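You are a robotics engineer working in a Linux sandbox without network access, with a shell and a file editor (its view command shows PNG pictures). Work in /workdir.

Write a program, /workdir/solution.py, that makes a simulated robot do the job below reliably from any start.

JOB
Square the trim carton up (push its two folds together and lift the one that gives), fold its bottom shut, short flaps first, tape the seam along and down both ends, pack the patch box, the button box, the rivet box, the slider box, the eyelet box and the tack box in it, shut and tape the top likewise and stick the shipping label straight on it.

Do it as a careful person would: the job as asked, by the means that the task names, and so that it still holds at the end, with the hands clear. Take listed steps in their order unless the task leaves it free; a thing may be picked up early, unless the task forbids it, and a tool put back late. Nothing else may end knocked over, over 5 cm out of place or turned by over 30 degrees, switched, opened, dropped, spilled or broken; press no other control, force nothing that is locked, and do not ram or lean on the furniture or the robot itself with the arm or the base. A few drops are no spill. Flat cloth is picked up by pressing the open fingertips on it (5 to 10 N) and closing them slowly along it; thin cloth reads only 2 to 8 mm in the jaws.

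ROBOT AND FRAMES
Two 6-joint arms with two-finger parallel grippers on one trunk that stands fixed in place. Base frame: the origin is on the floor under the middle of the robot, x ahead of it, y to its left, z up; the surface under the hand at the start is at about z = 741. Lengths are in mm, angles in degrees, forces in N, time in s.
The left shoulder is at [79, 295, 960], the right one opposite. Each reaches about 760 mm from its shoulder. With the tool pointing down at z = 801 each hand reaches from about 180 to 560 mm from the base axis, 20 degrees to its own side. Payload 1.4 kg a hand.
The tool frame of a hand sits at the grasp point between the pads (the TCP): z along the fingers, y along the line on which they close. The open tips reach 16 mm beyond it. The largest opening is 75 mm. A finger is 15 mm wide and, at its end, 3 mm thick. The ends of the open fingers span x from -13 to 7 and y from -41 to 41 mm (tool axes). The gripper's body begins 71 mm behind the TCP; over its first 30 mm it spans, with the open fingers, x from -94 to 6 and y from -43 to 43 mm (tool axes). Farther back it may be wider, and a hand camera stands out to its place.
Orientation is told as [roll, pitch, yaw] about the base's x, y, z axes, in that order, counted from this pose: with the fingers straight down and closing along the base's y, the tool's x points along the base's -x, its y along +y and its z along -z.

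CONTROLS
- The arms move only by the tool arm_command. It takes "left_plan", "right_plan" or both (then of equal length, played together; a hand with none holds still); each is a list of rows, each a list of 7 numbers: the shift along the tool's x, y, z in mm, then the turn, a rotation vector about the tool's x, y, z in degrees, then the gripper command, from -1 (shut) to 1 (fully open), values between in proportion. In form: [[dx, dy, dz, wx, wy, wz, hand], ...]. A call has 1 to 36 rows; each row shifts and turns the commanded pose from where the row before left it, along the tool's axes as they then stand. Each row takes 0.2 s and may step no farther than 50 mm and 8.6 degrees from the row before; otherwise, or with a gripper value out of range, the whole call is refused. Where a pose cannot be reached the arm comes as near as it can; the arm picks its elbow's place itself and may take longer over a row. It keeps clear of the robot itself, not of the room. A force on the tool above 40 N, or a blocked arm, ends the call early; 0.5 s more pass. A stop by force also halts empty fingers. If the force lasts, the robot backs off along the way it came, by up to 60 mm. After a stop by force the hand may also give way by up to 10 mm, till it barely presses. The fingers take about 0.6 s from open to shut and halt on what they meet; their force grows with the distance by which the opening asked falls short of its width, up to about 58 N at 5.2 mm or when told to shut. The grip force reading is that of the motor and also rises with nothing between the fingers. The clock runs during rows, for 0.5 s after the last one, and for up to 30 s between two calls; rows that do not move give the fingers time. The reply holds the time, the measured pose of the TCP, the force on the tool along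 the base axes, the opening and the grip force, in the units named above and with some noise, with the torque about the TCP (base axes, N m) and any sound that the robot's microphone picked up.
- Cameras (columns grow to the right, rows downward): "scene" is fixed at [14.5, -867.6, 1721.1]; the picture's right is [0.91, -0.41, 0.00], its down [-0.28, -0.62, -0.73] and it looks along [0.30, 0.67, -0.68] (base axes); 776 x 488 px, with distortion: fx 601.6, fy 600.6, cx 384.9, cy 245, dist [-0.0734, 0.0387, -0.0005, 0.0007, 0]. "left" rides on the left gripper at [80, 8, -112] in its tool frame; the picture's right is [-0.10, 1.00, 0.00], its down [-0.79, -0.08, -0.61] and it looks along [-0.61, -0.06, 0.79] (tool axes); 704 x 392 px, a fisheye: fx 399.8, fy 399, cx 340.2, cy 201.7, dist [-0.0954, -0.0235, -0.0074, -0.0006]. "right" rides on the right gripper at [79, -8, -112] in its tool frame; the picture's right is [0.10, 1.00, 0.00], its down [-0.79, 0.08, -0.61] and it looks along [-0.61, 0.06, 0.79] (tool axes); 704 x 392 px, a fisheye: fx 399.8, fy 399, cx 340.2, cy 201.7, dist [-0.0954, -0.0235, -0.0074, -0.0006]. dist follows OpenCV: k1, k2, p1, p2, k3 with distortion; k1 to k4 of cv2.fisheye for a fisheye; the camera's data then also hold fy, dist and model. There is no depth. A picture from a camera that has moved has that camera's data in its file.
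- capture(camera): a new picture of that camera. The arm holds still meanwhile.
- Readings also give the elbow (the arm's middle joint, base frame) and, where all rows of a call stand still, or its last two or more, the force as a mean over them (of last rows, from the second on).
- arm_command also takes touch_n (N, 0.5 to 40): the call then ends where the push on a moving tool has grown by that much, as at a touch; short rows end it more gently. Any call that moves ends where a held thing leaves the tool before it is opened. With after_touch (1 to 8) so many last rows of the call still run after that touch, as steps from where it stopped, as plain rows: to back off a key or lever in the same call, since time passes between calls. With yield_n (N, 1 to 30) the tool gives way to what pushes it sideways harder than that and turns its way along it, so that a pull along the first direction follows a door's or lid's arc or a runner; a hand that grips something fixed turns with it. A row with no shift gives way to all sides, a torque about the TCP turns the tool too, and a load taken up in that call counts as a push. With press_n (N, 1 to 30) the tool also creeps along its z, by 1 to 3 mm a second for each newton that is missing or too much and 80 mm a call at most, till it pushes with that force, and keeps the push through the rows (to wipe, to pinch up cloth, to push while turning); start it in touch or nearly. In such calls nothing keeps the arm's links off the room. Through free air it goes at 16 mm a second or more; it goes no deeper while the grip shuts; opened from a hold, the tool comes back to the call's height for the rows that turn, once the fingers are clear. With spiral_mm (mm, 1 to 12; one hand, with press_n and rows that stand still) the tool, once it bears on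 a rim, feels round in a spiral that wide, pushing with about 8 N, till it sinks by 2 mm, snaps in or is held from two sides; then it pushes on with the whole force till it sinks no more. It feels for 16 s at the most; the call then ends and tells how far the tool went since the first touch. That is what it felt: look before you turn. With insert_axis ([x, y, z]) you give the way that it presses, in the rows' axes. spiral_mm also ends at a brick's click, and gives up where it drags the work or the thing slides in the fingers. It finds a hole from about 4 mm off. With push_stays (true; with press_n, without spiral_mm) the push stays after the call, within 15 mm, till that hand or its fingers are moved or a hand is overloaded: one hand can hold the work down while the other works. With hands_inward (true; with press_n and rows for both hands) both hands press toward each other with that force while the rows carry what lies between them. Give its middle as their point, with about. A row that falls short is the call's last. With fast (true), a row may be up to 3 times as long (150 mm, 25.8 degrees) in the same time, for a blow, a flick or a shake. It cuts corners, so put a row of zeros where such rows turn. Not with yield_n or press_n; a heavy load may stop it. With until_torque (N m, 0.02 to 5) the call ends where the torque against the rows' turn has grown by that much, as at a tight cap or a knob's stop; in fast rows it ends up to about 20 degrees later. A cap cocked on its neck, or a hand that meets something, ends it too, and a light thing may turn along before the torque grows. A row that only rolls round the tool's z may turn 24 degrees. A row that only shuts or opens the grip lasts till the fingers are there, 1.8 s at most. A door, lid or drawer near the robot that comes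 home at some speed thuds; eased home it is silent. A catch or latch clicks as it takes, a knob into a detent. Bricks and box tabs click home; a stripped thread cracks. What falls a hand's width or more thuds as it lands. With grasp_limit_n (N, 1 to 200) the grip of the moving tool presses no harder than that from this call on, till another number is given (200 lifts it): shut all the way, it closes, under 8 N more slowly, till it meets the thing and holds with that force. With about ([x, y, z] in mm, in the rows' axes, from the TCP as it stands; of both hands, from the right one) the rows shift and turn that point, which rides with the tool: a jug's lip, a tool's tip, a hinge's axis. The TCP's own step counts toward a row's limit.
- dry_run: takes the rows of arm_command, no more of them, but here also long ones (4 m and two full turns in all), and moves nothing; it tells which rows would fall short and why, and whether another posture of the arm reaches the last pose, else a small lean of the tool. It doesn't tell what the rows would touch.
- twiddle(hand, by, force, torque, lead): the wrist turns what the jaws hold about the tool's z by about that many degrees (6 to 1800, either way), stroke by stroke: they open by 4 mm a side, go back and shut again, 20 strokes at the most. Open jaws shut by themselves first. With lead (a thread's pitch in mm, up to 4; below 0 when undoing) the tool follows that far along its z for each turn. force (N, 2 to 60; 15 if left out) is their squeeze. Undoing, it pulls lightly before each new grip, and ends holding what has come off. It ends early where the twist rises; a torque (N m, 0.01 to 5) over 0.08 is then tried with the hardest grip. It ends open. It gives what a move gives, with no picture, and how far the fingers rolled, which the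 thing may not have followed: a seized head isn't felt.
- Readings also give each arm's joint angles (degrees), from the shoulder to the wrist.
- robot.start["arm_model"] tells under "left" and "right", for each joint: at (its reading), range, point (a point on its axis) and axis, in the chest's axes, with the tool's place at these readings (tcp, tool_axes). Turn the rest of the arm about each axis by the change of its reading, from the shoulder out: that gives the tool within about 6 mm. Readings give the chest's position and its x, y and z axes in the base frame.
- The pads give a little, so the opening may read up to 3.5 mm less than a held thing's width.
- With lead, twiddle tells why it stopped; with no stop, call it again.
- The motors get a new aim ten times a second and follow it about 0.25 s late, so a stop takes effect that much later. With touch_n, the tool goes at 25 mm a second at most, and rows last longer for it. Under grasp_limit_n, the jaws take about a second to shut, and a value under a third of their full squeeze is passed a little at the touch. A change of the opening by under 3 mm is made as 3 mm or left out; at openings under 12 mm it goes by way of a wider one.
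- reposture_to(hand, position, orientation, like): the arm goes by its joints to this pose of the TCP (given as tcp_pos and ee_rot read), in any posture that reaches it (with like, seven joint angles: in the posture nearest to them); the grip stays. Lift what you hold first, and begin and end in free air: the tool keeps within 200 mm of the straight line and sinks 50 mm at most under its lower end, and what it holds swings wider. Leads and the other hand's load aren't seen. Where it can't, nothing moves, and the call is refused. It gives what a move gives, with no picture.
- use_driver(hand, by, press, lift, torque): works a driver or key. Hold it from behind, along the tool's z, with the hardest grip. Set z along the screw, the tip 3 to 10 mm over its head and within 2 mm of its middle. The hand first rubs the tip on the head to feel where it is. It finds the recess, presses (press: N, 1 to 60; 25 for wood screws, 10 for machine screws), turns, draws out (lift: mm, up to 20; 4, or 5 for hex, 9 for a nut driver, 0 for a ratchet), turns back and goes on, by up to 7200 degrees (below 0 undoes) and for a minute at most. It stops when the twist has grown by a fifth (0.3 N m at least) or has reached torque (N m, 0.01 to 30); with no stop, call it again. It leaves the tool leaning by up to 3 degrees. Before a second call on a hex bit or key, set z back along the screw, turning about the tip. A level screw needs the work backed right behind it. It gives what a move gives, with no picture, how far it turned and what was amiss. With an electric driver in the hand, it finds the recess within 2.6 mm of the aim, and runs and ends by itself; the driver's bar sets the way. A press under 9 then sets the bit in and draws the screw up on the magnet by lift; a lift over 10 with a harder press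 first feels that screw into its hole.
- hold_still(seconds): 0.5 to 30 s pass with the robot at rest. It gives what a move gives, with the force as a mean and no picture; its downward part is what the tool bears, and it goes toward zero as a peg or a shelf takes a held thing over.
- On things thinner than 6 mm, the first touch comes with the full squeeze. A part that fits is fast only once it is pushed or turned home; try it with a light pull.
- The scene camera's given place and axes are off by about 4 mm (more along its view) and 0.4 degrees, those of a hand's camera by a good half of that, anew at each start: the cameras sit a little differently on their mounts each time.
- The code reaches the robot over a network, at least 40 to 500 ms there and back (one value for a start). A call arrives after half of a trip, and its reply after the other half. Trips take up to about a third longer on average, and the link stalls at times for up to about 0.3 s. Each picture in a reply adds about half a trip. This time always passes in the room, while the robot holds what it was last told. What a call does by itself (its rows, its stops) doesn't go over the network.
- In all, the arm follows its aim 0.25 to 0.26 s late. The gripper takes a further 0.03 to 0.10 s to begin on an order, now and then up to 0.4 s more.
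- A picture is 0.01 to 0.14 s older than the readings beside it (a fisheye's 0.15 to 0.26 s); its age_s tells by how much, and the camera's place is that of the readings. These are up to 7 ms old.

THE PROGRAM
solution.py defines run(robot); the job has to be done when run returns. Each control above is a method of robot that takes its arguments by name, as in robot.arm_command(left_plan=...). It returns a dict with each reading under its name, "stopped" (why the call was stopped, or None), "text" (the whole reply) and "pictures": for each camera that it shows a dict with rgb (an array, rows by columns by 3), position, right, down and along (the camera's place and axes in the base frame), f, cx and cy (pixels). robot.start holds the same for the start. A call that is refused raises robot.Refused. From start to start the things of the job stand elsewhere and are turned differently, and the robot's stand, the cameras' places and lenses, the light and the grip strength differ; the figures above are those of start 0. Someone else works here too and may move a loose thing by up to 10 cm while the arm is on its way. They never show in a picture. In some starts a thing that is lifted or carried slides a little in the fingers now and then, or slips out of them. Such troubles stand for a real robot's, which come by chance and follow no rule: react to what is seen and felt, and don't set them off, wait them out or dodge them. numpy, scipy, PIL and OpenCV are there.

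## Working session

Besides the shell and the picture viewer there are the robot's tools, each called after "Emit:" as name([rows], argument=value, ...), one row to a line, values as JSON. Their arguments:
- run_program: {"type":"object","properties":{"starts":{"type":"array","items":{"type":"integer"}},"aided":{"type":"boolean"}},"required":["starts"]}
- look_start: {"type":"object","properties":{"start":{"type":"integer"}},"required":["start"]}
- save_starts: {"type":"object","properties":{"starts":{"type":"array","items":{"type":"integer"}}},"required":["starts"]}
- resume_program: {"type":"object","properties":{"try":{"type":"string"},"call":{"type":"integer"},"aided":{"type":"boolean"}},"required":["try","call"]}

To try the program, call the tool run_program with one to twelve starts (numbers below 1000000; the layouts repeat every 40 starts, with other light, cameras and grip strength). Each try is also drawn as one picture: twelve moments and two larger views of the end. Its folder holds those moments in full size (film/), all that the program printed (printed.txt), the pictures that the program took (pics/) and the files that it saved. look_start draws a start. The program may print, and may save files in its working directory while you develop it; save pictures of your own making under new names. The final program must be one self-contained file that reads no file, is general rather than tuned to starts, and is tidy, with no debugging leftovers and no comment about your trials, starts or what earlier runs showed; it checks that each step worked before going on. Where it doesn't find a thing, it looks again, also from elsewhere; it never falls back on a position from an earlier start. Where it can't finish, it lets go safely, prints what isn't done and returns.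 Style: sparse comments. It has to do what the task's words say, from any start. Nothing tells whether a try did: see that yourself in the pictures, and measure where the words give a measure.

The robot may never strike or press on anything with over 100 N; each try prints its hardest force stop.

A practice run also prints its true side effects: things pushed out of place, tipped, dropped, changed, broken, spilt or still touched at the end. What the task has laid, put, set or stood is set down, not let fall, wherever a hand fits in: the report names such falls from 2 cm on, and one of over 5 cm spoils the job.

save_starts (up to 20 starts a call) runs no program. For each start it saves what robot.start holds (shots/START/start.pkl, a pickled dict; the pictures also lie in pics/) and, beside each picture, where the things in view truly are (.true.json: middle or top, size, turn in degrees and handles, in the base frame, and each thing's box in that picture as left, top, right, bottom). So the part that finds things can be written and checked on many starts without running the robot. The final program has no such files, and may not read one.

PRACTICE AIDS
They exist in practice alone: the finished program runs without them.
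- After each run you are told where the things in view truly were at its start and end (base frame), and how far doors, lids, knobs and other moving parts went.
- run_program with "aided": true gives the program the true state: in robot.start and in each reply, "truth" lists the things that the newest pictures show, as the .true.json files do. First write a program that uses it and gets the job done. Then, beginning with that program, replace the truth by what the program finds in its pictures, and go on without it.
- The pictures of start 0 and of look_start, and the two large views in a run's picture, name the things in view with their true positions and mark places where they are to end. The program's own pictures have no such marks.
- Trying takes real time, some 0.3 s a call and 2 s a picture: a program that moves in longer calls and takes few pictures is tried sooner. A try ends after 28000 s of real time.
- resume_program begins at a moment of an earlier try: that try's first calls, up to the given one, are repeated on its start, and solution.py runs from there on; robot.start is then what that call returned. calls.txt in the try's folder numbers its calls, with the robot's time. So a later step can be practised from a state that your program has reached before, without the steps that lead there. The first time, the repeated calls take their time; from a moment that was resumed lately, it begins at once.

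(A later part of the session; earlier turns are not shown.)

```bash
cd /workdir && ls && cat base.py && cat bot0.py
```

```text
base.py
bot0.py
crop.py
dev.py
explore.py
fitk.py
geo.py
k1.py
k2.py
k3.py
k4.py
k5.py
k6.py
k7.py
k8.py
k9.py
last.sh
mk.py
mont.py
pics
runs
shots
solution.py
start0
t1.py
t2.py
t3.py
t4.py
tmp
import math
import numpy as np
import cv2
from scipy.spatial.transform import Rotation as Rot

R_DOWN = np.diag([-1.0, 1.0, -1.0])
EZ = np.array([0.0, 0.0, 1.0])
SIDES = ("left", "right")


def V(*a):
    return np.array(a, float)


def unit(v):
    v = np.asarray(v, float)
    return v / np.linalg.norm(v)


def turn(axis, deg):
    return Rot.from_rotvec(unit(axis) * math.radians(deg)).as_matrix()


def rz(deg):
    return turn(EZ, deg)


def rpy(r, p, y):
    return Rot.from_euler("xyz", [r, p, y], degrees=True).as_matrix() @ R_DOWN


def to_rpy(R):
    return Rot.from_matrix(R @ R_DOWN.T).as_euler("xyz", degrees=True)


def rotvec(R):
    return np.degrees(Rot.from_matrix(R).as_rotvec())


def from_rotvec(w):
    return Rot.from_rotvec(np.radians(w)).as_matrix()


def axes(z, x):
    """Tool orientation with fingers along z and the camera side toward x."""
    z = unit(z)
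    x = unit(np.asarray(x, float) - z * np.dot(x, z))
    return np.column_stack([x, np.cross(z, x), z])


def wrap(a, period=360.0):
    return (a + period / 2) % period - period / 2


class Kin:
    """Forward and inverse kinematics of one arm, base frame."""
    J = [0, 1, 3, 4, 5, 6]

    def __init__(self, model, chest):
        self.at = np.array(model["at"])[self.J]
        self.lim = np.array(model["range"])[self.J]
        self.pt = np.array(model["point"])[self.J] + chest
        self.ax = np.array([unit(model["axis"][j]) for j in self.J])
        self.tcp = np.array(model["tcp"]) + chest
        self.R0 = Rot.from_matrix(np.array(model["tool_axes"]).T).as_matrix()
        self.K = [np.array([[0, -a[2], a[1]], [a[2], 0, -a[0]], [-a[1], a[0], 0]]) for a in self.ax]

    def chain(self, q):
        R, t = np.eye(3), np.zeros(3)
        pts, axs = [], []
        for i in range(6):
            pts.append(R @ self.pt[i] + t)
            axs.append(R @ self.ax[i])
            a = math.radians(q[i] - self.at[i])
            Ri = np.eye(3) + math.sin(a) * self.K[i] + (1 - math.cos(a)) * self.K[i] @ self.K[i]
            t = t + R @ (self.pt[i] - Ri @ self.pt[i])
            R = R @ Ri
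        return R @ self.tcp + t, R @ self.R0, np.array(pts), np.array(axs)

    def jac(self, q):
        p, R, pts, axs = self.chain(q)
        return p, R, np.vstack([np.cross(axs, p - pts).T, axs.T])

    def ik(self, p, R, q, n=40):
        q = np.array(q, float)
        W = V(1, 1, 1, 200, 200, 200)
        for _ in range(n):
            pc, Rc, J = self.jac(q)
            e = np.r_[p - pc, Rot.from_matrix(R @ Rc.T).as_rotvec()] * W
            if np.abs(e).max() < 0.05:
                break
            J = J * W[:, None]
            dq = np.degrees(np.linalg.solve(J.T @ J + 50 * np.eye(6), J.T @ e))
            q = np.clip(q + dq * min(1, 25 / np.abs(dq).max()), self.lim[:, 0], self.lim[:, 1])
        return q, float(np.linalg.norm(e))

    def margin(self, q):
        return float(np.minimum(q - self.lim[:, 0], self.lim[:, 1] - q).min())


class Cam:
    """One picture with its camera model; R's columns are right, down, along."""

    def __init__(self, pic):
        self.rgb = np.asarray(pic["rgb"])
        self.p = np.array(pic["position"], float)
        self.R = Rot.from_matrix(np.column_stack([pic["right"], pic["down"], pic["along"]])).as_matrix()
        self.f = V(pic["f"], pic.get("fy", pic["f"]))
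        self.c = V(pic["cx"], pic["cy"])
        self.k = np.array(pic["dist"], float)
        self.fish = pic["model"] == "fisheye"
        self.h, self.w = self.rgb.shape[:2]

    def local(self, X):
        k = self.k
        if self.fish:
            r = np.hypot(X[..., 0], X[..., 1]) + 1e-9
            t = np.arctan2(r, X[..., 2])
            t2 = np.minimum(t, 1.25) ** 2
            d = t * (1 + t2 * (k[0] + t2 * (k[1] + t2 * (k[2] + t2 * k[3]))))
            return X[..., :2] * (d / r)[..., None] * self.f + self.c
        z = np.maximum(X[..., 2], 1.0)
        x, y = X[..., 0] / z, X[..., 1] / z
        r2 = np.minimum(x * x + y * y, 1.5)
        s = 1 + r2 * (k[0] + r2 * (k[1] + r2 * k[4]))
        u = x * s + 2 * k[2] * x * y + k[3] * (r2 + 2 * x * x)
        v = y * s + k[2] * (r2 + 2 * y * y) + 2 * k[3] * x * y
        return np.stack([u, v], -1) * self.f + self.c

    def project(self, P):
        return self.local((np.asarray(P, float) - self.p) @ self.R)

    def rays(self, uv):
        uv = np.asarray(uv, float)
        K = np.array([[self.f[0], 0, self.c[0]], [0, self.f[1], self.c[1]], [0, 0, 1]])
        fn = cv2.fisheye.undistortPoints if self.fish else cv2.undistortPoints
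        xy = fn(uv.reshape(-1, 1, 2), K, self.k).reshape(uv.shape)
        d = np.concatenate([xy, np.ones(xy.shape[:-1] + (1,))], -1) @ self.R.T
        return d / np.linalg.norm(d, axis=-1, keepdims=True)

    def hit(self, uv, z):
        d = self.rays(uv)
        return self.p + d * ((z - self.p[2]) / d[..., 2])[..., None]

    def sample(self, P, img=None):
        uv = self.project(P).astype(np.float32)
        return cv2.remap(self.rgb if img is None else img, uv[..., 0], uv[..., 1], cv2.INTER_LINEAR)


class Bot:
    def __init__(self, robot):
        self.r = robot
        self.last = robot.start
        self.kin = {s: Kin(robot.start["arm_model"][s], np.array(robot.start["chest position"])) if "arm_model" in robot.start else Kin(MODEL[s], V(0,0,960)) for s in SIDES}
        self.cmd = {s: self.pose(s) for s in SIDES}
        self.grip = {s: min(1, self.last[s + "_grip_width"] / 37.5 - 1) for s in SIDES}
        self.truth = {t["name"]: t for t in robot.start.get("truth", [])}

    def pose(self, s):
        return np.array(self.last[s + "_tcp_pos"], float), rpy(*self.last[s + "_ee_rot"])

    def q(self, s):
        return np.array(self.last[s + "_joint angles"])[Kin.J]

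    def rows(self, s, path):
        p, R = self.cmd[s]
        out = []
        for p2, R2, g in path:
            out.append([float(x) for x in np.r_[R.T @ (p2 - p), rotvec(R.T @ R2), np.clip(g,-1,1)]])
            p, R = p2, R2
        self.cmd[s] = (p, R)
        self.grip[s] = g
        return out

    def line(self, a, b, g, n):
        w = rotvec(a[1].T @ b[1])
        return [(a[0] + (b[0] - a[0]) * k / n, a[1] @ from_rotvec(w * k / n), g) for k in range(1, n + 1)]

    def ok(self, s, path):
        q = self.q(s)
        for p, R, g in path:
            q, e = self.kin[s].ik(p, R, q)
            if e > 1:
                print("UNREACHABLE", s, p.round(), to_rpy(R).round(), q.round(), round(e))
                return False
        return True

    def play(self, paths, **kw):
        if not all(self.ok(s, paths[s]) for s in paths):
            raise RuntimeError("unreachable")
        n = max(len(p) for p in paths.values())
        for i in range(0, n, 36):
            self.last = self.r.arm_command(**{s + "_plan": self.rows(s, paths[s][i:i + 36]) for s in paths}, **kw)
            self.truth.update({t["name"]: t for t in self.last.get("truth", [])})
            if self.last["stopped"]:
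                break
        for s in paths:
            p, R = self.pose(s)
            if not self.quiet or self.last["stopped"]: print(s[0], "#%d" % self.r.n, I(self.cmd[s][0]), I(to_rpy(self.cmd[s][1])), "e", I(p - self.cmd[s][0]), I(rotvec(R @ self.cmd[s][1].T)), "F", I(self.last[s + "_force"]), "w", self.last[s + "_grip_width"], (self.last["stopped"] or "")[:70], self.last.get("sound", ""))
            if self.last["stopped"]:
                self.cmd[s] = (p, R)
        if self.truth and self.loud: self.tell()
        return self.last

    def settle(self, tol=1.0, tries=3, **tg):
        q, self.quiet = self.quiet, True
        for k in range(tries):
            new = {}
            for s, t in tg.items():
                p, R = self.pose(s)
                if np.linalg.norm(t[0] - p) > tol or np.linalg.norm(rotvec(t[1] @ R.T)) > 1:
                    new[s] = (self.cmd[s][0] + t[0] - p, t[1] @ R.T @ self.cmd[s][1])
            if not new:
                break
            self.go(**new)
        self.quiet = q
        if not q: print("  settle", k, {s: (self.pose(s)[0] - t[0]).round(1).tolist() for s, t in tg.items()})

    quiet = False
    loud = False

    def hold(self, t):
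        self.last = self.r.hold_still(seconds=t)
        self.truth.update({t["name"]: t for t in self.last.get("truth", [])})
        self.tell()

    def go(self, left=None, right=None, step=35, n=1, **kw):
        tg = {s: t for s, t in (("left", left), ("right", right)) if t is not None}
        for s, t in tg.items():
            n = max(n, math.ceil(np.linalg.norm(t[0] - self.cmd[s][0]) / step), math.ceil(np.linalg.norm(rotvec(t[1].T @ self.cmd[s][1])) / 8))
        return self.play({s: self.line(self.cmd[s], t, t[2] if len(t) > 2 else self.grip[s], n) for s, t in tg.items()}, **kw)

    def solve(self, s, p, R, near=None):
        k = self.kin[s]
        near = self.q(s) if near is None else near
        sg = 1 if s == "right" else -1
        b = math.degrees(math.atan2(p[1] + 300 * sg, p[0] - 60)) * sg
        best = None
        for q0 in (near, [b,30,90,50,90,0], [b,20,130,-40,90,0], [b-30,30,110,20,40,60], [b+30,30,110,20,140,-60], [b-30,30,110,20,40,-60], [b+30,30,110,20,140,60]):
            q, e = k.ik(p, R, q0)
            if e < 0.5:
                return q
        return None

    def move(self, left=None, right=None, speed=1.0, **kw):
        tg = {s: t for s, t in (("left", left), ("right", right)) if t is not None}
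        ends, n = {}, 1
        for s, t in tg.items():
            q0 = self.kin[s].ik(*self.cmd[s], self.q(s))[0]
            q1 = self.solve(s, t[0], t[1], q0)
            if q1 is None:
                print("NO IK", s, I(t[0]), I(to_rpy(t[1]))); raise RuntimeError("no ik")
            ends[s] = q0, q1
            P = [self.kin[s].chain(q0 + (q1 - q0) * f)[:2] for f in np.linspace(0, 1, 21)]
            n = max(n, math.ceil(20 * max(max(np.linalg.norm(a[0] - b[0]) / 45, np.linalg.norm(rotvec(a[1].T @ b[1])) / 8) for a, b in zip(P, P[1:])) / speed))
        return self.play({s: [(*self.kin[s].chain(q0 + (q1 - q0) * k / n)[:2], tg[s][2] if len(tg[s]) > 2 else self.grip[s]) for k in range(1, n + 1)] for s, (q0, q1) in ends.items()}, **kw)

    def snap(self, c):
        r = self.r.capture(camera=c); self.last = {**self.last, **r}
        self.truth.update({t["name"]: t for t in r.get("truth", [])})
        return Cam(r["pictures"][c])

    def tell(self):
        t = self.truth
        cur = {x["name"] for x in self.last.get("truth", [])}
        print("   ", t.get("trim carton", {}).get("centre"), t.get("trim carton", {}).get("yaw"), t.get("trim carton", {}).get("tilt"), " ".join("%s=%.0f" % ("".join(w[0] for w in n.split()[2:]), v["now"]) for n, v in sorted(t.items()) if "now" in v and n in cur and abs(v["now"]) > 1.5))


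np.set_printoptions(suppress=True, linewidth=200)
MODEL = {'left': {'at': [14.68, 11.43, 0.0, 97.04, 71.39, 90.0, 14.83], 'range': [[-148.0, 173.0], [-88.0, 118.0], [0.0, 0.0], [2.0, 175.0], [-88.0, 88.0], [2.0, 178.0], [-118.0, 118.0]], 'point': [[60.0, 300.0, -40.9], [79.3, 294.9, 0.0], [79.3, 294.9, 0.0], [130.0, 281.6, 258.8], [373.1, 217.9, 238.0], [411.5, 207.9, 164.1], [373.4, 217.9, 128.7]], 'axis': [[0.0, 0.0, -1.0], [0.2535, 0.9673, 0.0], [0.0, 0.0, 0.0], [0.2535, 0.9673, 0.0], [0.2535, 0.9673, 0.0], [0.9673, -0.2535, 0.0024], [-0.0023, 0.0007, 1.0]], 'slides': [False, False, False, False, False, False, False], 'tcp': [329.7, 217.7, -2.4], 'tool_axes': [[-1.0, -0.0025, -0.0023], [-0.0025, 1.0, -0.0007], [0.0023, -0.0007, -1.0]]}, 'right': {'at': [44.82, 18.21, 0.0, 88.3, 73.09, 90.15, 44.75], 'range': [[-148.0, 173.0], [-88.0, 118.0], [0.0, 0.0], [2.0, 175.0], [-88.0, 88.0], [2.0, 178.0], [-118.0, 118.0]], 'point': [[60.0, -300.0, -40.9], [74.2, -285.9, 0.0], [74.2, -285.9, 0.0], [132.7, -227.7, 250.8], [311.4, -50.2, 238.7], [339.8, -22.0, 165.0], [312.0, -49.7, 129.4]], 'axis': [[0.0, 0.0, 1.0], [-0.7049, 0.7093, 0.0], [0.0, 0.0, 0.0], [-0.7049, 0.7093, 0.0], [-0.7049, 0.7093, 0.0], [-0.7093, -0.7049, -0.0071], [0.0069, 0.0031, -1.0]], 'slides': [False, False, False, False, False, False, False], 'tcp': [268.9, -49.3, -1.9], 'tool_axes': [[-1.0, -0.0012, -0.0069], [-0.0012, 1.0, 0.0031], [0.0069, 0.0031, -1.0]]}}
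_LOG = open("log.txt", "w")
_print = print
def print(*a):
    _print(*a, file=_LOG, flush=True)

def I(v):
    return ",".join("%d" % round(x) for x in v)
tip = lambda p, R, g=-1: (p - R[:, 2] * 16, R, g)

def true_pose(b):
    cur = {x["name"]: x for x in b.last.get("truth", [])} or b.truth
    L = {"": (0,-86.5), "front": (0,-86.5), "back": (0,86.5), "left": (121.5,0), "right": (-121.5,0)}
    A, B = [], []
    for n, t in cur.items():
        k = n.split()
        if n == "trim carton": A.append((0,-86.5,0)); B.append(t["centre"])
        elif n.startswith("trim carton") and k[-1] == "wall": A.append((*L[k[2]],0)); B.append(t["centre"])
        elif n.startswith("trim carton") and k[-1] == "flap":
            A.append((*L[k[2]], (50.5 if k[2] in ("front","back") else 47) * (1 if k[3] == "top" else -1))); B.append(t["pivot"])
    A, B = np.array(A, float), np.array(B, float)
    if len(A) < 3: return None
    r, e = Rot.align_vectors(B - B.mean(0), A - A.mean(0))
    R = r.as_matrix()
    return B.mean(0) - R @ A.mean(0), R, e / len(A) ** .5

def tell2(b):
    t = true_pose(b)
    cur = {x["name"]: x for x in b.last.get("truth", [])} or b.truth
    print("      C", t and (I(t[0]), "e1", I(t[1][:,0]*100), "e3", I(t[1][:,2]*100), round(t[2],1)), " ".join("%s=%.0f" % ("".join(w[0] for w in n.split()[2:]), v["now"]) for n, v in sorted(cur.items()) if "now" in v and abs(v["now"]) > 1.5))
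Bot.tell = tell2

def gunR(m, phi):
    f = math.radians(phi)
    gx = -EZ*math.cos(f) - m*math.sin(f); gy = -m*math.cos(f) + EZ*math.sin(f)
    return np.column_stack([gx, gy, np.cross(gx, gy)])
cos = lambda a: math.cos(math.radians(a))
sin = lambda a: math.sin(math.radians(a))
EY = V(0,1,0); EX = V(1,0,0)

def clamp(side, c, yaw, a, gap, b=35, off=V(0,0,0)):
    sg = 1 if side == "left" else -1
    Y = rz(yaw)
    n = Y @ V(0,-sg,0); t = Y @ turn(EY, a) @ EX
    R = axes(n * cos(b) + t * sin(b), -t)
    return c + off - n * (123 + gap) - R @ V(3, 0, 16), R, 0.8

def pinch(H,yaw,e,lean=-50,flip=1,along=40,r=55,ef=None):
    Y=rz(yaw); f=Y@V(-cos(e),0,sin(e)); h=Y@V(0,1,0)
    R=axes(-f*cos(lean)+h*sin(lean),h*flip)
    if ef is not None: f=Y@V(-cos(ef),0,sin(ef))
    return H+f*r+h*along,R

def tell3(b):
    t = true_pose(b)
    cur = {x["name"]: x for x in b.last.get("truth", [])} or b.truth
    print("      C", t and (I(t[0]) + " e1 " + I(t[1][:,0]*100) + " e3 " + I(t[1][:,2]*100) + " %.0f" % t[2]), " ".join("%s=%.0f" % ("".join(w[0] for w in n.split()[2:]), v["now"]) for n, v in sorted(cur.items()) if "now" in v and abs(v["now"]) > 1.5))
Bot.tell = tell3
def look(b, c="scene"):
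    b.snap(c); b.tell()
Bot.look = look
def standing(b):
    c,Rc,_ = true_pose(b)
    m = Rc[:,0]*V(1,1,0); m = unit(m if m[1] > 0 else -m)
    return c*V(1,1,0), m, np.cross(m, EZ), c[2]+50.5

import json, sys
class Rec:
    """dev: counts calls and logs the commanded poses so that a try can be resumed."""
    def __init__(self, r, b):
        self._r, self._b, self.n = r, b, RESUME["n"] if RESUME else 0
        self.start, self.Refused = r.start, r.Refused
        self.f = open("state.txt", "w")
    def __getattr__(self, name):
        def call(**kw):
            out = getattr(self._r, name)(**kw)
            self.n += 1
            b = self._b
            cmd = {s: [b.cmd[s][0].tolist(), b.cmd[s][1].tolist()] for s in SIDES}
            if out.get("stopped"): cmd = None
            last = {k: v for k, v in {**b.last, **out}.items() if k.startswith(SIDES) or k == "time_s"}
            self.f.write(json.dumps({"n": self.n, "cmd": cmd, "grip": b.grip, "last": last, "mem": b.mem}, default=lambda a: a.tolist()) + "\n"); self.f.flush()
            return out
        return call
def mkbot(robot):
    if RESUME: robot.start.update({k: v for k, v in RESUME["last"].items() if k not in robot.start})
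    b = Bot(robot); b.mem = {}
    b.r = Rec(robot, b); b.mock = hasattr(type(robot), "mock")
    if b.mock: robot.b = b
    if RESUME:
        if RESUME["cmd"]: b.cmd = {s: (np.array(v[0]), np.array(v[1])) for s, v in RESUME["cmd"].items()}
        b.grip, b.mem = RESUME["grip"], RESUME["mem"]
    return b
_tp = true_pose
def true_pose(b):
    return b.fake if b.mock else _tp(b)
def assume(b, c, e1, e3, **fl):
    b.flaps = fl
    b.fake = (V(*c), np.column_stack([e1, np.cross(e3, e1), e3]).astype(float), 0)
_play = Bot.play
def play2(self, paths, **kw):
    r = _play(self, paths, **kw)
    return r
def shortpose(c, m, Z, s, th, r=58, off=0, up=0):
    l = np.interp(th, [0, 90, 135], [25, 32, 24])
    R = axes(-EZ*cos(l) - s*m*sin(l), s*m)
    return c + m*s*(121-r*sin(th)+off*cos(th)) + EZ*(Z-3+r*cos(th)+off*sin(th)+up) - R@V(np.interp(th,[0,60,90],[-13,-3,7]),0,16), R, -1
def both(f):
    return dict(left=f(1), right=f(-1))
def push(b, step=10, gain=1.0, lim=60, **tg):
    """Moves to the targets with the lag of the last move added."""
    new = {}
    for s, t in tg.items():
        p, R = b.pose(s)
        lag = (b.cmd[s][0] - p) * gain
        lag *= min(1, lim / (np.linalg.norm(lag) + 1e-9))
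        w = rotvec(b.cmd[s][1] @ R.T) * gain
        new[s] = (t[0] + lag, from_rotvec(w) @ t[1], *t[2:])
    return b.go(step=step, **new)
Bot.push = push
def walls(b):
    """true frame of a standing carton from its long walls"""
    c, m, n, Z = standing(b)
    if b.mock: return c, m, n, Z, 90
    t = b.truth
    m = rz(t["trim carton"]["yaw"]) @ EX; m = m if m[1] > 0 else -m
    cur = {x["name"]: x for x in b.last["truth"]}
    g = [v["now"] if "back" not in k else 180 - v["now"] for k, v in cur.items() if k.endswith("wall")][0]
    return c, m, np.cross(m, EZ), Z, g
def fpose(c, u, half, Z, th, r, lam=0, lean=None):
    """u: outward direction of the flap's wall"""
    l = np.interp(th, [0, 90, 145], [25, 30, 20]) if lean is None else lean
    R = axes(-EZ*cos(l) - u*sin(l), u)
    nrm = -u*cos(th) - EZ*sin(th)
    tp = V(np.interp(th,[0,50,80],[-13,-13,7]),0,16)
    P = c + u*(half-r*sin(th)) + EZ*(Z+r*cos(th)) - nrm*2
    return P + nrm*lam - R@tp, R, nrm
def fold(b, c, u, half, Z, path, each=None, lam=0):
    for th, r in path:
        b.go(**both(lambda s: (*fpose(c, u*s, half, Z, th, r, lam)[:2], -1)), step=10)
        L = []
        for s, side in ((1,"left"),(-1,"right")):
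            p, R, nrm = fpose(c, u*s, half, Z, th, r, lam)
            L.append((p - b.pose(side)[0]) @ nrm)
        print("   th", th, "lam", round(lam), "lag", I(L))
        lam = float(np.clip(np.mean(L), 0, 50))
        if each: each(th)
    return lam
def fold(b, c, u, half, Z, end, rad, each=None, dth=16):
    soft = V(4.2, 2.4)
    HS = (("left", u), ("right", -u))
    th, first = 0, True
    for k in range(24):
        tp = V(np.interp(th,[0,50,80],[-13,-13,7]),0,16)
        def dh(pose, w):
            P = pose[0] + pose[1] @ tp - c
            return V(half - P @ w, P[2] - Z)
        at = {s: dh(b.pose(s), w) for s, w in HS}
        lag = {s: dh(b.cmd[s], w) - at[s] for s, w in HS}
        d, h = (at["left"] + at["right"]) / 2
        th = max(0, math.degrees(math.atan2(d + 2*cos(th), h - 2*sin(th)))) if d > 0 else 0
        print("   th %.0f" % th, "at", I(at["left"]), I(at["right"]), "lag", I(lag["left"]), I(lag["right"]))
        if each: each(th)
        if th > end - 3: break
        nxt = min(th + dth, end + 2)
        tg = {}
        for s, w in HS:
            p, R, _ = fpose(c, w, half, Z, nxt, rad(nxt))
            a = nxt - th
            f = lag[s] / soft
            f = V(f[0]*cos(a) + f[1]*sin(a), f[1]*cos(a) - f[0]*sin(a))
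            f *= min(1, 16 / (np.linalg.norm(f) + 1e-9))
            x = f * soft
            tg[s] = (p - w*x[0] + EZ*x[1], R, -1)
        b.go(step=10, **tg)
KQ = V(80, 80, 80, 10, 10, 10) * 1000
FRIC = V(0.6, 1.0, 1.0, 0.25, 0.15, 0.15) * 1000
def lever(b, s, q, pt):
    p, R, J = b.kin[s].jac(q)
    return J[:3] + np.cross(J[3:].T, R @ pt).T
def force(b, s, pt):
    q = b.q(s); k = b.kin[s]
    tau = KQ * np.radians(k.ik(*b.cmd[s], q)[0] - k.ik(*b.pose(s), q)[0])
    return np.linalg.lstsq(lever(b, s, q, pt).T / FRIC[:, None], tau / FRIC, rcond=None)[0]
def bend(b, s, pose, F, pt):
    k = b.kin[s]
    q, e = k.ik(pose[0], pose[1], b.q(s))
    if e > 1: print("! bend", s, I(pose[0]), I(to_rpy(pose[1])), I(q))
    q2 = np.clip(q + np.degrees(lever(b, s, q, pt).T @ F / KQ), k.lim[:, 0] + 1, k.lim[:, 1] - 1)
    return (*k.chain(q2)[:2], *pose[2:])
def fold(b, c, u, half, Z, path, each=None):
    """path: (d, h, lean, x of the fingertip corner, flap angle)"""
    HS = (("left", u), ("right", -u))
    F = {s: np.zeros(3) for s in SIDES}; th0 = 0
    for d, h, l, x, th in path:
        tp = V(x, 0, 16)
        for k in range(3):
            tg = {}
            for s, w in HS:
                R = axes(-EZ*cos(l) - w*sin(l), w)
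                f = turn(np.cross(w, EZ), th - th0 if th > 40 else 0) @ F[s]
                f *= min(1, 16 / (np.linalg.norm(f) + 1e-9))
                tg[s] = bend(b, s, (c + w*(half-d) + EZ*(Z+h) - R@tp, R, -1), f, tp)
            th0 = th
            b.go(step=8, **tg)
            at = {}
            for s, w in HS:
                p, R = b.pose(s); P = p + R@tp - c
                at[s] = V(half - P@w, P[2] - Z)
                f = force(b, s, tp); n = np.cross(w, EZ); F[s] = f - n*(f@n)
            print("   #%d"%b.r.n, d, h, "at", I(at["left"]), I(at["right"]), "F", I(F["left"]), I(F["right"]))
            if each: each(th)
            if np.linalg.norm((at["left"]+at["right"])/2 - (d,h)) < 9: break
def wedge_R(w, beta, tilt):
    """slope of the fingers at beta from the vertical as seen along the hinge; tilt leans the wrist along the hinge"""
    t = np.cross(w, EZ)
    s = -w*sin(beta) + EZ*cos(beta)
    up = w*cos(beta) + EZ*sin(beta)
    R0 = axes(-(EZ*cos(45-beta) + w*sin(45-beta)), w)
    return turn(s, tilt) @ R0 if False else turn(w, tilt) @ R0
def wedge(b, s, c, w, half, Z, path, each=None):
    """path: d, h, lean, tilt, corner x, H, V"""
    for d, h, l, tilt, x, H, Vv in path:
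        tp = V(x, 0, 16)
        R = turn(w, tilt) @ axes(-EZ*cos(l) - w*sin(l), w)
        tg = bend(b, s, (c + w*(half-d) + EZ*(Z+h) - R@tp, R, -1), -w*H - EZ*Vv, tp)
        b.go(step=8, **{s: tg})
        p, R = b.pose(s); P = p + R@tp - c; f = force(b, s, tp)
        print("   #%d"%b.r.n, d, h, "at", I(V(half - P@w, P[2] - Z)), "H,V", I(V(-f@w, -f[2])))
        if each: each(d, h)
def hand_at(c, w, half, Z, d, h, l, tilt, x):
    R = turn(w, tilt) @ axes(-EZ*cos(l) - w*sin(l), w)
    return c + w*(half-d) + EZ*(Z+h) - R@V(x,0,16), R, -1
def stepto(b, c, half, Z, step=8, **hands):
    """hands: side=(w, d, h, lean, tilt, corner x, H, V)"""
    tg = {s: bend(b, s, hand_at(c, v[0], half, Z, *v[1:6]), -v[0]*v[6] - EZ*v[7], V(v[5],0,16)) for s, v in hands.items()}
    b.go(step=step, **tg)
    out = ""
    for s, v in hands.items():
        w, tp = v[0], V(v[5],0,16)
        p, R = b.pose(s); P = p + R@tp - c; f = force(b, s, tp)
        out += " %s %d,%d at %s F %s |" % (s[0], v[1], v[2], I(V(half - P@w, P[2] - Z)), I(V(-f@w, -f[2])))
    print("   #%d"%b.r.n, out)
```

```bash
cd /workdir && cat mk.py geo.py dev.py last.sh k9.py; echo ------; cat t1.py
```

```text
"""mk.py test.py [try call]: builds solution.py and runs it on the mock."""
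import sys, json, os, types, traceback
R = None
if len(sys.argv) > 2:
    f = sys.argv[2] + "/state.txt"
    if os.path.exists(f):
        R = [d for d in map(json.loads, open(f)) if d["n"] == int(sys.argv[3])][0]
    else:
        R = {"n": int(sys.argv[3]), "cmd": None, "grip": {"left": -1, "right": -1}, "mem": {}, "last": {}}
src = open("base.py").read() + "RESUME = %r\n" % R + open("bot0.py").read() + open(sys.argv[1]).read()
open("solution.py", "w").write(src)
os.chdir("tmp")
M = {}
exec(compile(src, "/workdir/solution.py", "exec"), M)
import numpy as np, pickle
sys.path.insert(0,'/workdir'); import geo
from scipy.spatial.distance import cdist
class Mock:
    mock = True
    class Refused(Exception): pass
    def __init__(s):
        d = pickle.load(open("/workdir/shots/7/start.pkl", "rb"))
        s.start = d; s.t = 0
        s.kin = {h: M["Kin"](d["arm_model"][h], np.array(d["chest position"])) for h in M["SIDES"]}
        if R and R["last"]: d.update(R["last"])
        elif R: d.update({"left_tcp_pos": [412,276,872], "left_ee_rot": [-45,0,-2], "right_tcp_pos": [388,-240,912], "right_ee_rot": [-11,-25,2]})
        s.P = {h: (np.array(d[h + "_tcp_pos"], float), M["rpy"](*d[h + "_ee_rot"])) for h in M["SIDES"]}
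        if R and R["cmd"]: s.P = {h: tuple(map(np.array, v)) for h, v in R["cmd"].items()}
        s.q = {h: s.kin[h].ik(*s.P[h], np.array(d[h + "_joint angles"])[M["Kin"].J])[0] for h in M["SIDES"]}
        s.w = {h: 75 for h in M["SIDES"]}
        d.update(s.reply())
    def reply(s):
        d = {"stopped": None, "time_s": s.t, "text": ""}
        for h in M["SIDES"]:
            d.update({h + "_tcp_pos": s.P[h][0].tolist(), h + "_ee_rot": M["to_rpy"](s.P[h][1]).tolist(), h + "_force": [0,0,0], h + "_torque": [0,0,0], h + "_grip_width": s.w[h], h + "_joint angles": np.insert(s.q[h], 2, 0).tolist()})
        return d
    def cloud(s, h):
        P, L = geo.hand_pts(s.w[h], h)
        g = s.b.mem.get("gun") if h == "right" else None
        if g is not None:
            G, GL = geo.gun_pts(); P = np.vstack([P, G @ np.array(g[1]).T + g[0]]); L = np.r_[L, GL]
        return P @ s.P[h][1].T + s.P[h][0], L
    def arm_command(s, left_plan=None, right_plan=None, **kw):
        plans = {h: r for h, r in (("left", left_plan), ("right", right_plan)) if r}
        low = {}
        def note(k, v, lim):
            if v < lim: low[k] = min(low.get(k, 99), round(v))
        B = [("table", np.array([700, 0, 641.]), np.eye(3), np.array([500, 1200, 100])), ("plate", np.array([25, 0, 690.]), np.eye(3), np.array([135, 400, 100]))]
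        if getattr(s.b, "fake", None): B += geo.carton_boxes(s.b.fake[0], s.b.fake[1], s.b.flaps)
        for i in range(len(left_plan or right_plan)):
            for h, rows in plans.items():
                r = rows[i]
                assert np.linalg.norm(r[:3]) <= 50 and np.linalg.norm(r[3:6]) <= 8.6, r
                p, Rm = s.P[h]
                s.P[h] = p + Rm @ r[:3], Rm @ M["from_rotvec"](r[3:6]); s.w[h] = round(37.5 * (r[6] + 1))
                s.q[h] = s.kin[h].ik(*s.P[h], s.q[h])[0]
                note(h[0] + ":joint", s.kin[h].margin(s.q[h]), 6)
            C = {h: s.cloud(h) for h in M["SIDES"]}
            A = {h: geo.arm_pts(s.kin[h], s.q[h]) for h in M["SIDES"]}
            for h in plans:
                P, L = C[h]; k = (L != "tip") & (L != "groller")
                for box in B:
                    d = geo.dist(P[k], box); note(h[0] + ":" + L[k][d.argmin()] + "-" + box[0], d.min(), 12)
                    note(h[0] + ":arm-" + box[0], geo.dist(A[h], box).min() - 35, 12)
            d = cdist(C["left"][0], C["right"][0]); a, b = np.unravel_index(d.argmin(), d.shape); note("hands:" + C["left"][1][a] + "-" + C["right"][1][b], d.min(), 30)
            note("arms", cdist(A["left"], A["right"]).min() - 70, 30)
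            for h, o in (("left", "right"), ("right", "left")):
                note(h[0] + "hand-otherarm", cdist(C[h][0], A[o]).min() - 35, 30)
                note(h[0] + "hand-ownarm", cdist(C[h][0][C[h][1] != "wrist"], np.vstack([A[h][8:], np.linspace(s.kin[h].pt[0] * [1,1,0] + [0,0,790], s.kin[h].pt[0] * [1,1,0] + [0,0,960], 5)])).min() - 45, 20)
        if low: M["print"]("!", "#%d" % (s.b.r.n + 1), " ".join("%s=%d" % kv for kv in low.items()))
        s.t += 0.2 * len(left_plan or right_plan) + 0.8
        return s.reply()
    def hold_still(s, seconds): return s.reply()
    def capture(s, camera): return {"pictures": s.start["pictures"]}
try:
    m = Mock(); M["run"](m); print("mock ok, %.0f s" % m.t)
except Exception:
    print("".join(traceback.format_exc().splitlines(True)[-9:]))
print("".join(l for l in open("log.txt") if l.split()[:1] in (["LOW"], ["UNREACHABLE"], ["NO"], ["!"])))
import numpy as np, math
def hand_pts(w, side):
    P, L = [], []
    for z in np.arange(16, -72, -8.):
        t = 3 + (16 - z) * 0.2
        for x in np.linspace(7, -13 - (16 - z) * 0.93, 2 + int((16 - z) / 15)):
            for s in (1, -1):
                for y in (w / 2, min(w / 2 + t, 50)):
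                    P.append((x, s * y, z)); L.append("tip" if z > -10 else "finger")
    for x in np.linspace(-94, 6, 7):
        for y in np.linspace(-43, 43, 6):
            for z in (-71, -86, -101):
                P.append((x, y, z)); L.append("body")
    for z in np.arange(-110, -260, -20.):
        for a in np.arange(0, 6.28, .6):
            P.append((-44 + 42 * math.cos(a), 42 * math.sin(a), z)); L.append("wrist")
    cy = 8 if side == "left" else -8
    a, d = np.array([-.61, 0, .79]), np.array([-.79, 0, -.61])
    for i in (-21, 0, 21):
        for j in (-21, 0, 21):
            for k in (-30, -12, 6):
                P.append(np.array([80, cy + j, -112]) + d * i + a * k); L.append("cam")
    for f in (.2, .4, .6, .8):
        P.append((6 + 74 * f, cy * f, -105 - 10 * f)); L.append("stick")
    return np.array(P, float), np.array(L)
def arm_pts(kin, q):
    _, _, pts, _ = kin.chain(q)
    return np.vstack([np.linspace(pts[2], pts[3], 8), np.linspace(pts[1], pts[2], 6)])
def carton_boxes(c, R, fl):
    e1, e2, e3 = R.T
    B = []
    for nm, n, t, d, hw in (("l", e1, e2, 121.5, 85), ("r", -e1, e2, 121.5, 85), ("b", e2, e1, 86.5, 120), ("f", -e2, e1, 86.5, 120)):
        B.append((nm + "w", c + n * d, np.column_stack([n, t, e3]), np.array([2, hw, 50.5])))
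        for e, s in (("b", -1), ("t", 1)):
            a = math.radians(fl.get(nm + e, 0))
            f = s * e3 * math.cos(a) - n * math.sin(a)
            B.append((nm + e + "f", c + n * d + s * e3 * 50 + f * 42, np.column_stack([np.cross(t, f), t, f]), np.array([2, hw - 2, 42])))
    return B
def dist(P, box):
    X = np.abs((P - box[1]) @ box[2]) - box[3]
    return np.linalg.norm(np.maximum(X, 0), axis=1) + np.minimum(X.max(1), 0)
def gun_pts():
    P, L = [], []
    for x in np.arange(-130, 1, 13.):
        for y in (-14, 14):
            for z in (-11, 11): P.append((x, y, z)); L.append("ghandle")
    for a in np.arange(0, 6.28, .4):
        for z in (-29, 0, 29):
            P.append((61 + 52 * math.cos(a), 32 + 52 * math.sin(a), z)); L.append("groll")
            P.append((169 + 12 * math.cos(a), -24 + 12 * math.sin(a), z)); L.append("groller")
    return np.array(P, float), np.array(L)
import json,pickle,glob
from base import *
def load(f):
    f=f[:-4] if f.endswith('.png') else f
    d=json.load(open(f+'.json')); d['rgb']=cv2.imread(f+'.png')[:,:,::-1].copy(); return Cam(d)
def start(s): return pickle.load(open(f'/workdir/shots/{s}/start.pkl','rb'))
def truth(s):
    T={}
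    for c in ['scene','left','right']:
        for t in json.load(open(f'/workdir/shots/{s}/pics/000_{c}.true.json'))['things']: T[t['name']]=t
    return T
def top(cam,z,x0,x1,y0,y1,res=1.0,grid=0):
    xs=np.arange(x1,x0,-res); ys=np.arange(y1,y0,-res)
    X,Y=np.meshgrid(xs,ys,indexing='ij')
    im=cam.sample(np.stack([X,Y,X*0+z],-1)).copy()
    if grid:
        for x in range(int(np.ceil(x0/grid)*grid),int(x1),grid):
            r=int((x1-x)/res); im[r:r+1,::4]=(0,255,255); cv2.putText(im,str(x),(0,r),0,0.35,(255,255,0),1)
        for y in range(int(np.ceil(y0/grid)*grid),int(y1),grid):
            c=int((y1-y)/res); im[::4,c:c+1]=(0,255,255); cv2.putText(im,str(y),(c,10),0,0.35,(255,255,0),1)
    return im
def save(f,ims,cols=None):
    if not isinstance(ims,list): ims=[ims]
    cols=cols or len(ims)
    ims=[np.dstack([i]*3) if i.ndim==2 else i for i in ims]
    h=max(i.shape[0] for i in ims); w=max(i.shape[1] for i in ims)
    ims=[np.pad(i,((0,h-i.shape[0]+2),(0,w-i.shape[1]+2),(0,0))) for i in ims]
    while len(ims)%cols: ims.append(ims[0]*0)
    cv2.imwrite(f,np.vstack([np.hstack(ims[k:k+cols]) for k in range(0,len(ims),cols)])[:,:,::-1])
_d=start(0)
KIN={s:Kin(_d['arm_model'][s],np.array(_d['chest position'])) for s in SIDES}
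def reach(s,p,R):
    k=KIN[s]; best=None
    sg=1 if s=='right' else -1
    b=math.degrees(math.atan2(p[1]+300*sg,p[0]-60))*sg
    for q0 in ([b,30,90,50,90,0],[b,50,110,-20,90,0],[b,20,130,-40,90,0],[b-30,40,100,20,50,0],[b+30,40,100,20,130,0]):
        q,e=k.ik(p,R,q0)
        if best is None or e<best[1]-0.1: best=(q,e)
        if e<0.2: break
    return best
np.set_printoptions(suppress=True,precision=1,linewidth=200)
def tri(obs):
    A=np.zeros((3,3)); b=np.zeros(3)
    for c,uv in obs:
        d=c.rays(np.array([uv],float))[0]; M=np.eye(3)-np.outer(d,d); A+=M; b+=M@c.p
    X=np.linalg.solve(A,b)
    return X,[float(np.linalg.norm(c.project(X)-uv).round(1)) for c,uv in obs]
#!/bin/bash
d=$(ls -d /workdir/runs/* | tail -1); echo $d; cat $d/log.txt; cp $d/film.png /workdir/tmp/film.png
from dev import *
import geo
cos = lambda a: math.cos(math.radians(a)); sin = lambda a: math.sin(math.radians(a))
P0,L0=geo.hand_pts(0,'left'); K=(L0!='tip')
def R_of(w,beta,tilt,roll):
    # slope direction fixed in the plane across the hinge, hand turned about the slope by tilt and about the plate normal by roll
    l=45-beta
    R=axes(-EZ*cos(l)-w*sin(l),w)
    s=-w*sin(beta)+EZ*cos(beta); nn=w*cos(beta)+EZ*sin(beta)
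    return turn(nn,roll)@turn(s,tilt)@R
def test(side,c,yaw,Z,beta,tilt,roll,off,half=121,dirn=None):
    m=rz(yaw)@V(0,1,0); sg=1 if side=='left' else -1; w=m*sg; n=np.cross(m,EZ)
    R=R_of(w,beta,-sg*tilt,sg*roll); q=None; mg=99; cl=99
    B=[b for b in geo.carton_boxes(V(*c,Z-47),np.column_stack([m,np.cross(-EZ,m),-EZ]),{}) if b[0] in('fbf','bbf',)]
    for d,h in ((-25,90),(19,63),(41,44),(54,24),(54,10)):
        p=V(*c,Z)+n*off+w*(half-d)+EZ*h-R@V(-13,0,16)
        q,e=reach(side,p,R) if q is None else KIN[side].ik(p,R,q,15)
        if e>1: return None
        mg=min(mg,KIN[side].margin(q)); P=P0[K]@R.T+p
        cl=min(cl,min(geo.dist(P,b).min() for b in B))
    return mg,cl
if __name__=='__main__':
  for c in [(400,0),(350,0),(400,-60),(400,60),(450,0)]:
   for yaw in (0,):
    res=[]
    for tilt in (0,15,30,45,60):
      for roll in (-30,-15,0,15,30,45):
        for off in (0,20,40,55):
            r=test('left',c,yaw,924,66,tilt,roll,off)
            if r: res.append((round(min(r[0]*1.5,r[1])),round(r[0]),round(r[1]),tilt,roll,off))
    print(c,yaw,sorted(res)[::-1][:5])
------
def run(robot):
    b = mkbot(robot); assume(b,(401,2,877),rz(-2)@EY,-EZ)
    b.look()
    b.quiet = True
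    c,m,n,Z,g = walls(b); Z -= 3
    W = {"left": m, "right": -m}; T = {"left": -1, "right": 1}
    fl = {}
    def go(step=8, **h):
        for s, v in h.items():
            if v[0] > -12: fl[s[0]+"b"] = max(0, math.degrees(math.atan2(v[0], v[1]))) + 10 * (v[1] > 45)
        stepto(b, c, 121, Z, step, **{s: (W[s], v[0], v[1], v[2], v[3]*T[s], *v[4:]) for s, v in h.items()})
        assume(b,(401,2,877),rz(-2)@EY,-EZ,**fl); b.look()
    A = [(-17,66,8,22,-13,0,6),(0,64,8,20,-13,2,7),(18,60,8,18,-13,2.5,6),(39,50,10,14,-13,4,4),(52,34,15,8,-13,3,5),(56,16,25,0,-3,1.5,6),(50,2,38,0,7,0,7)]
    go(30, left=(-25,88,8,26,-13,0,0), right=(-25,-25,58,0,-13,0,0))
    for a in A: go(left=a, right=(-2,-25,58,0,-13,a[5],0))
    go(30, right=(-35,0,45,0,-13,0,0))
    go(30, right=(-25,88,8,26,-13,0,0))
    for a in A[:-1]+[(50,2,30,0,7,0,7)]: go(right=a)
    for a in [(48,-20,27,0,7,-2,7),(40,-36,24,0,7,-4,5.5),(31,-46,21,0,7,-6,4.5)]: go(left=a, right=a)
    for a in [(45,-20,27,0,7,0,0),(45,40,27,0,7,0,0),(0,90,27,10,7,0,0)]: go(15,left=a, right=a)
    b.look("left")
```

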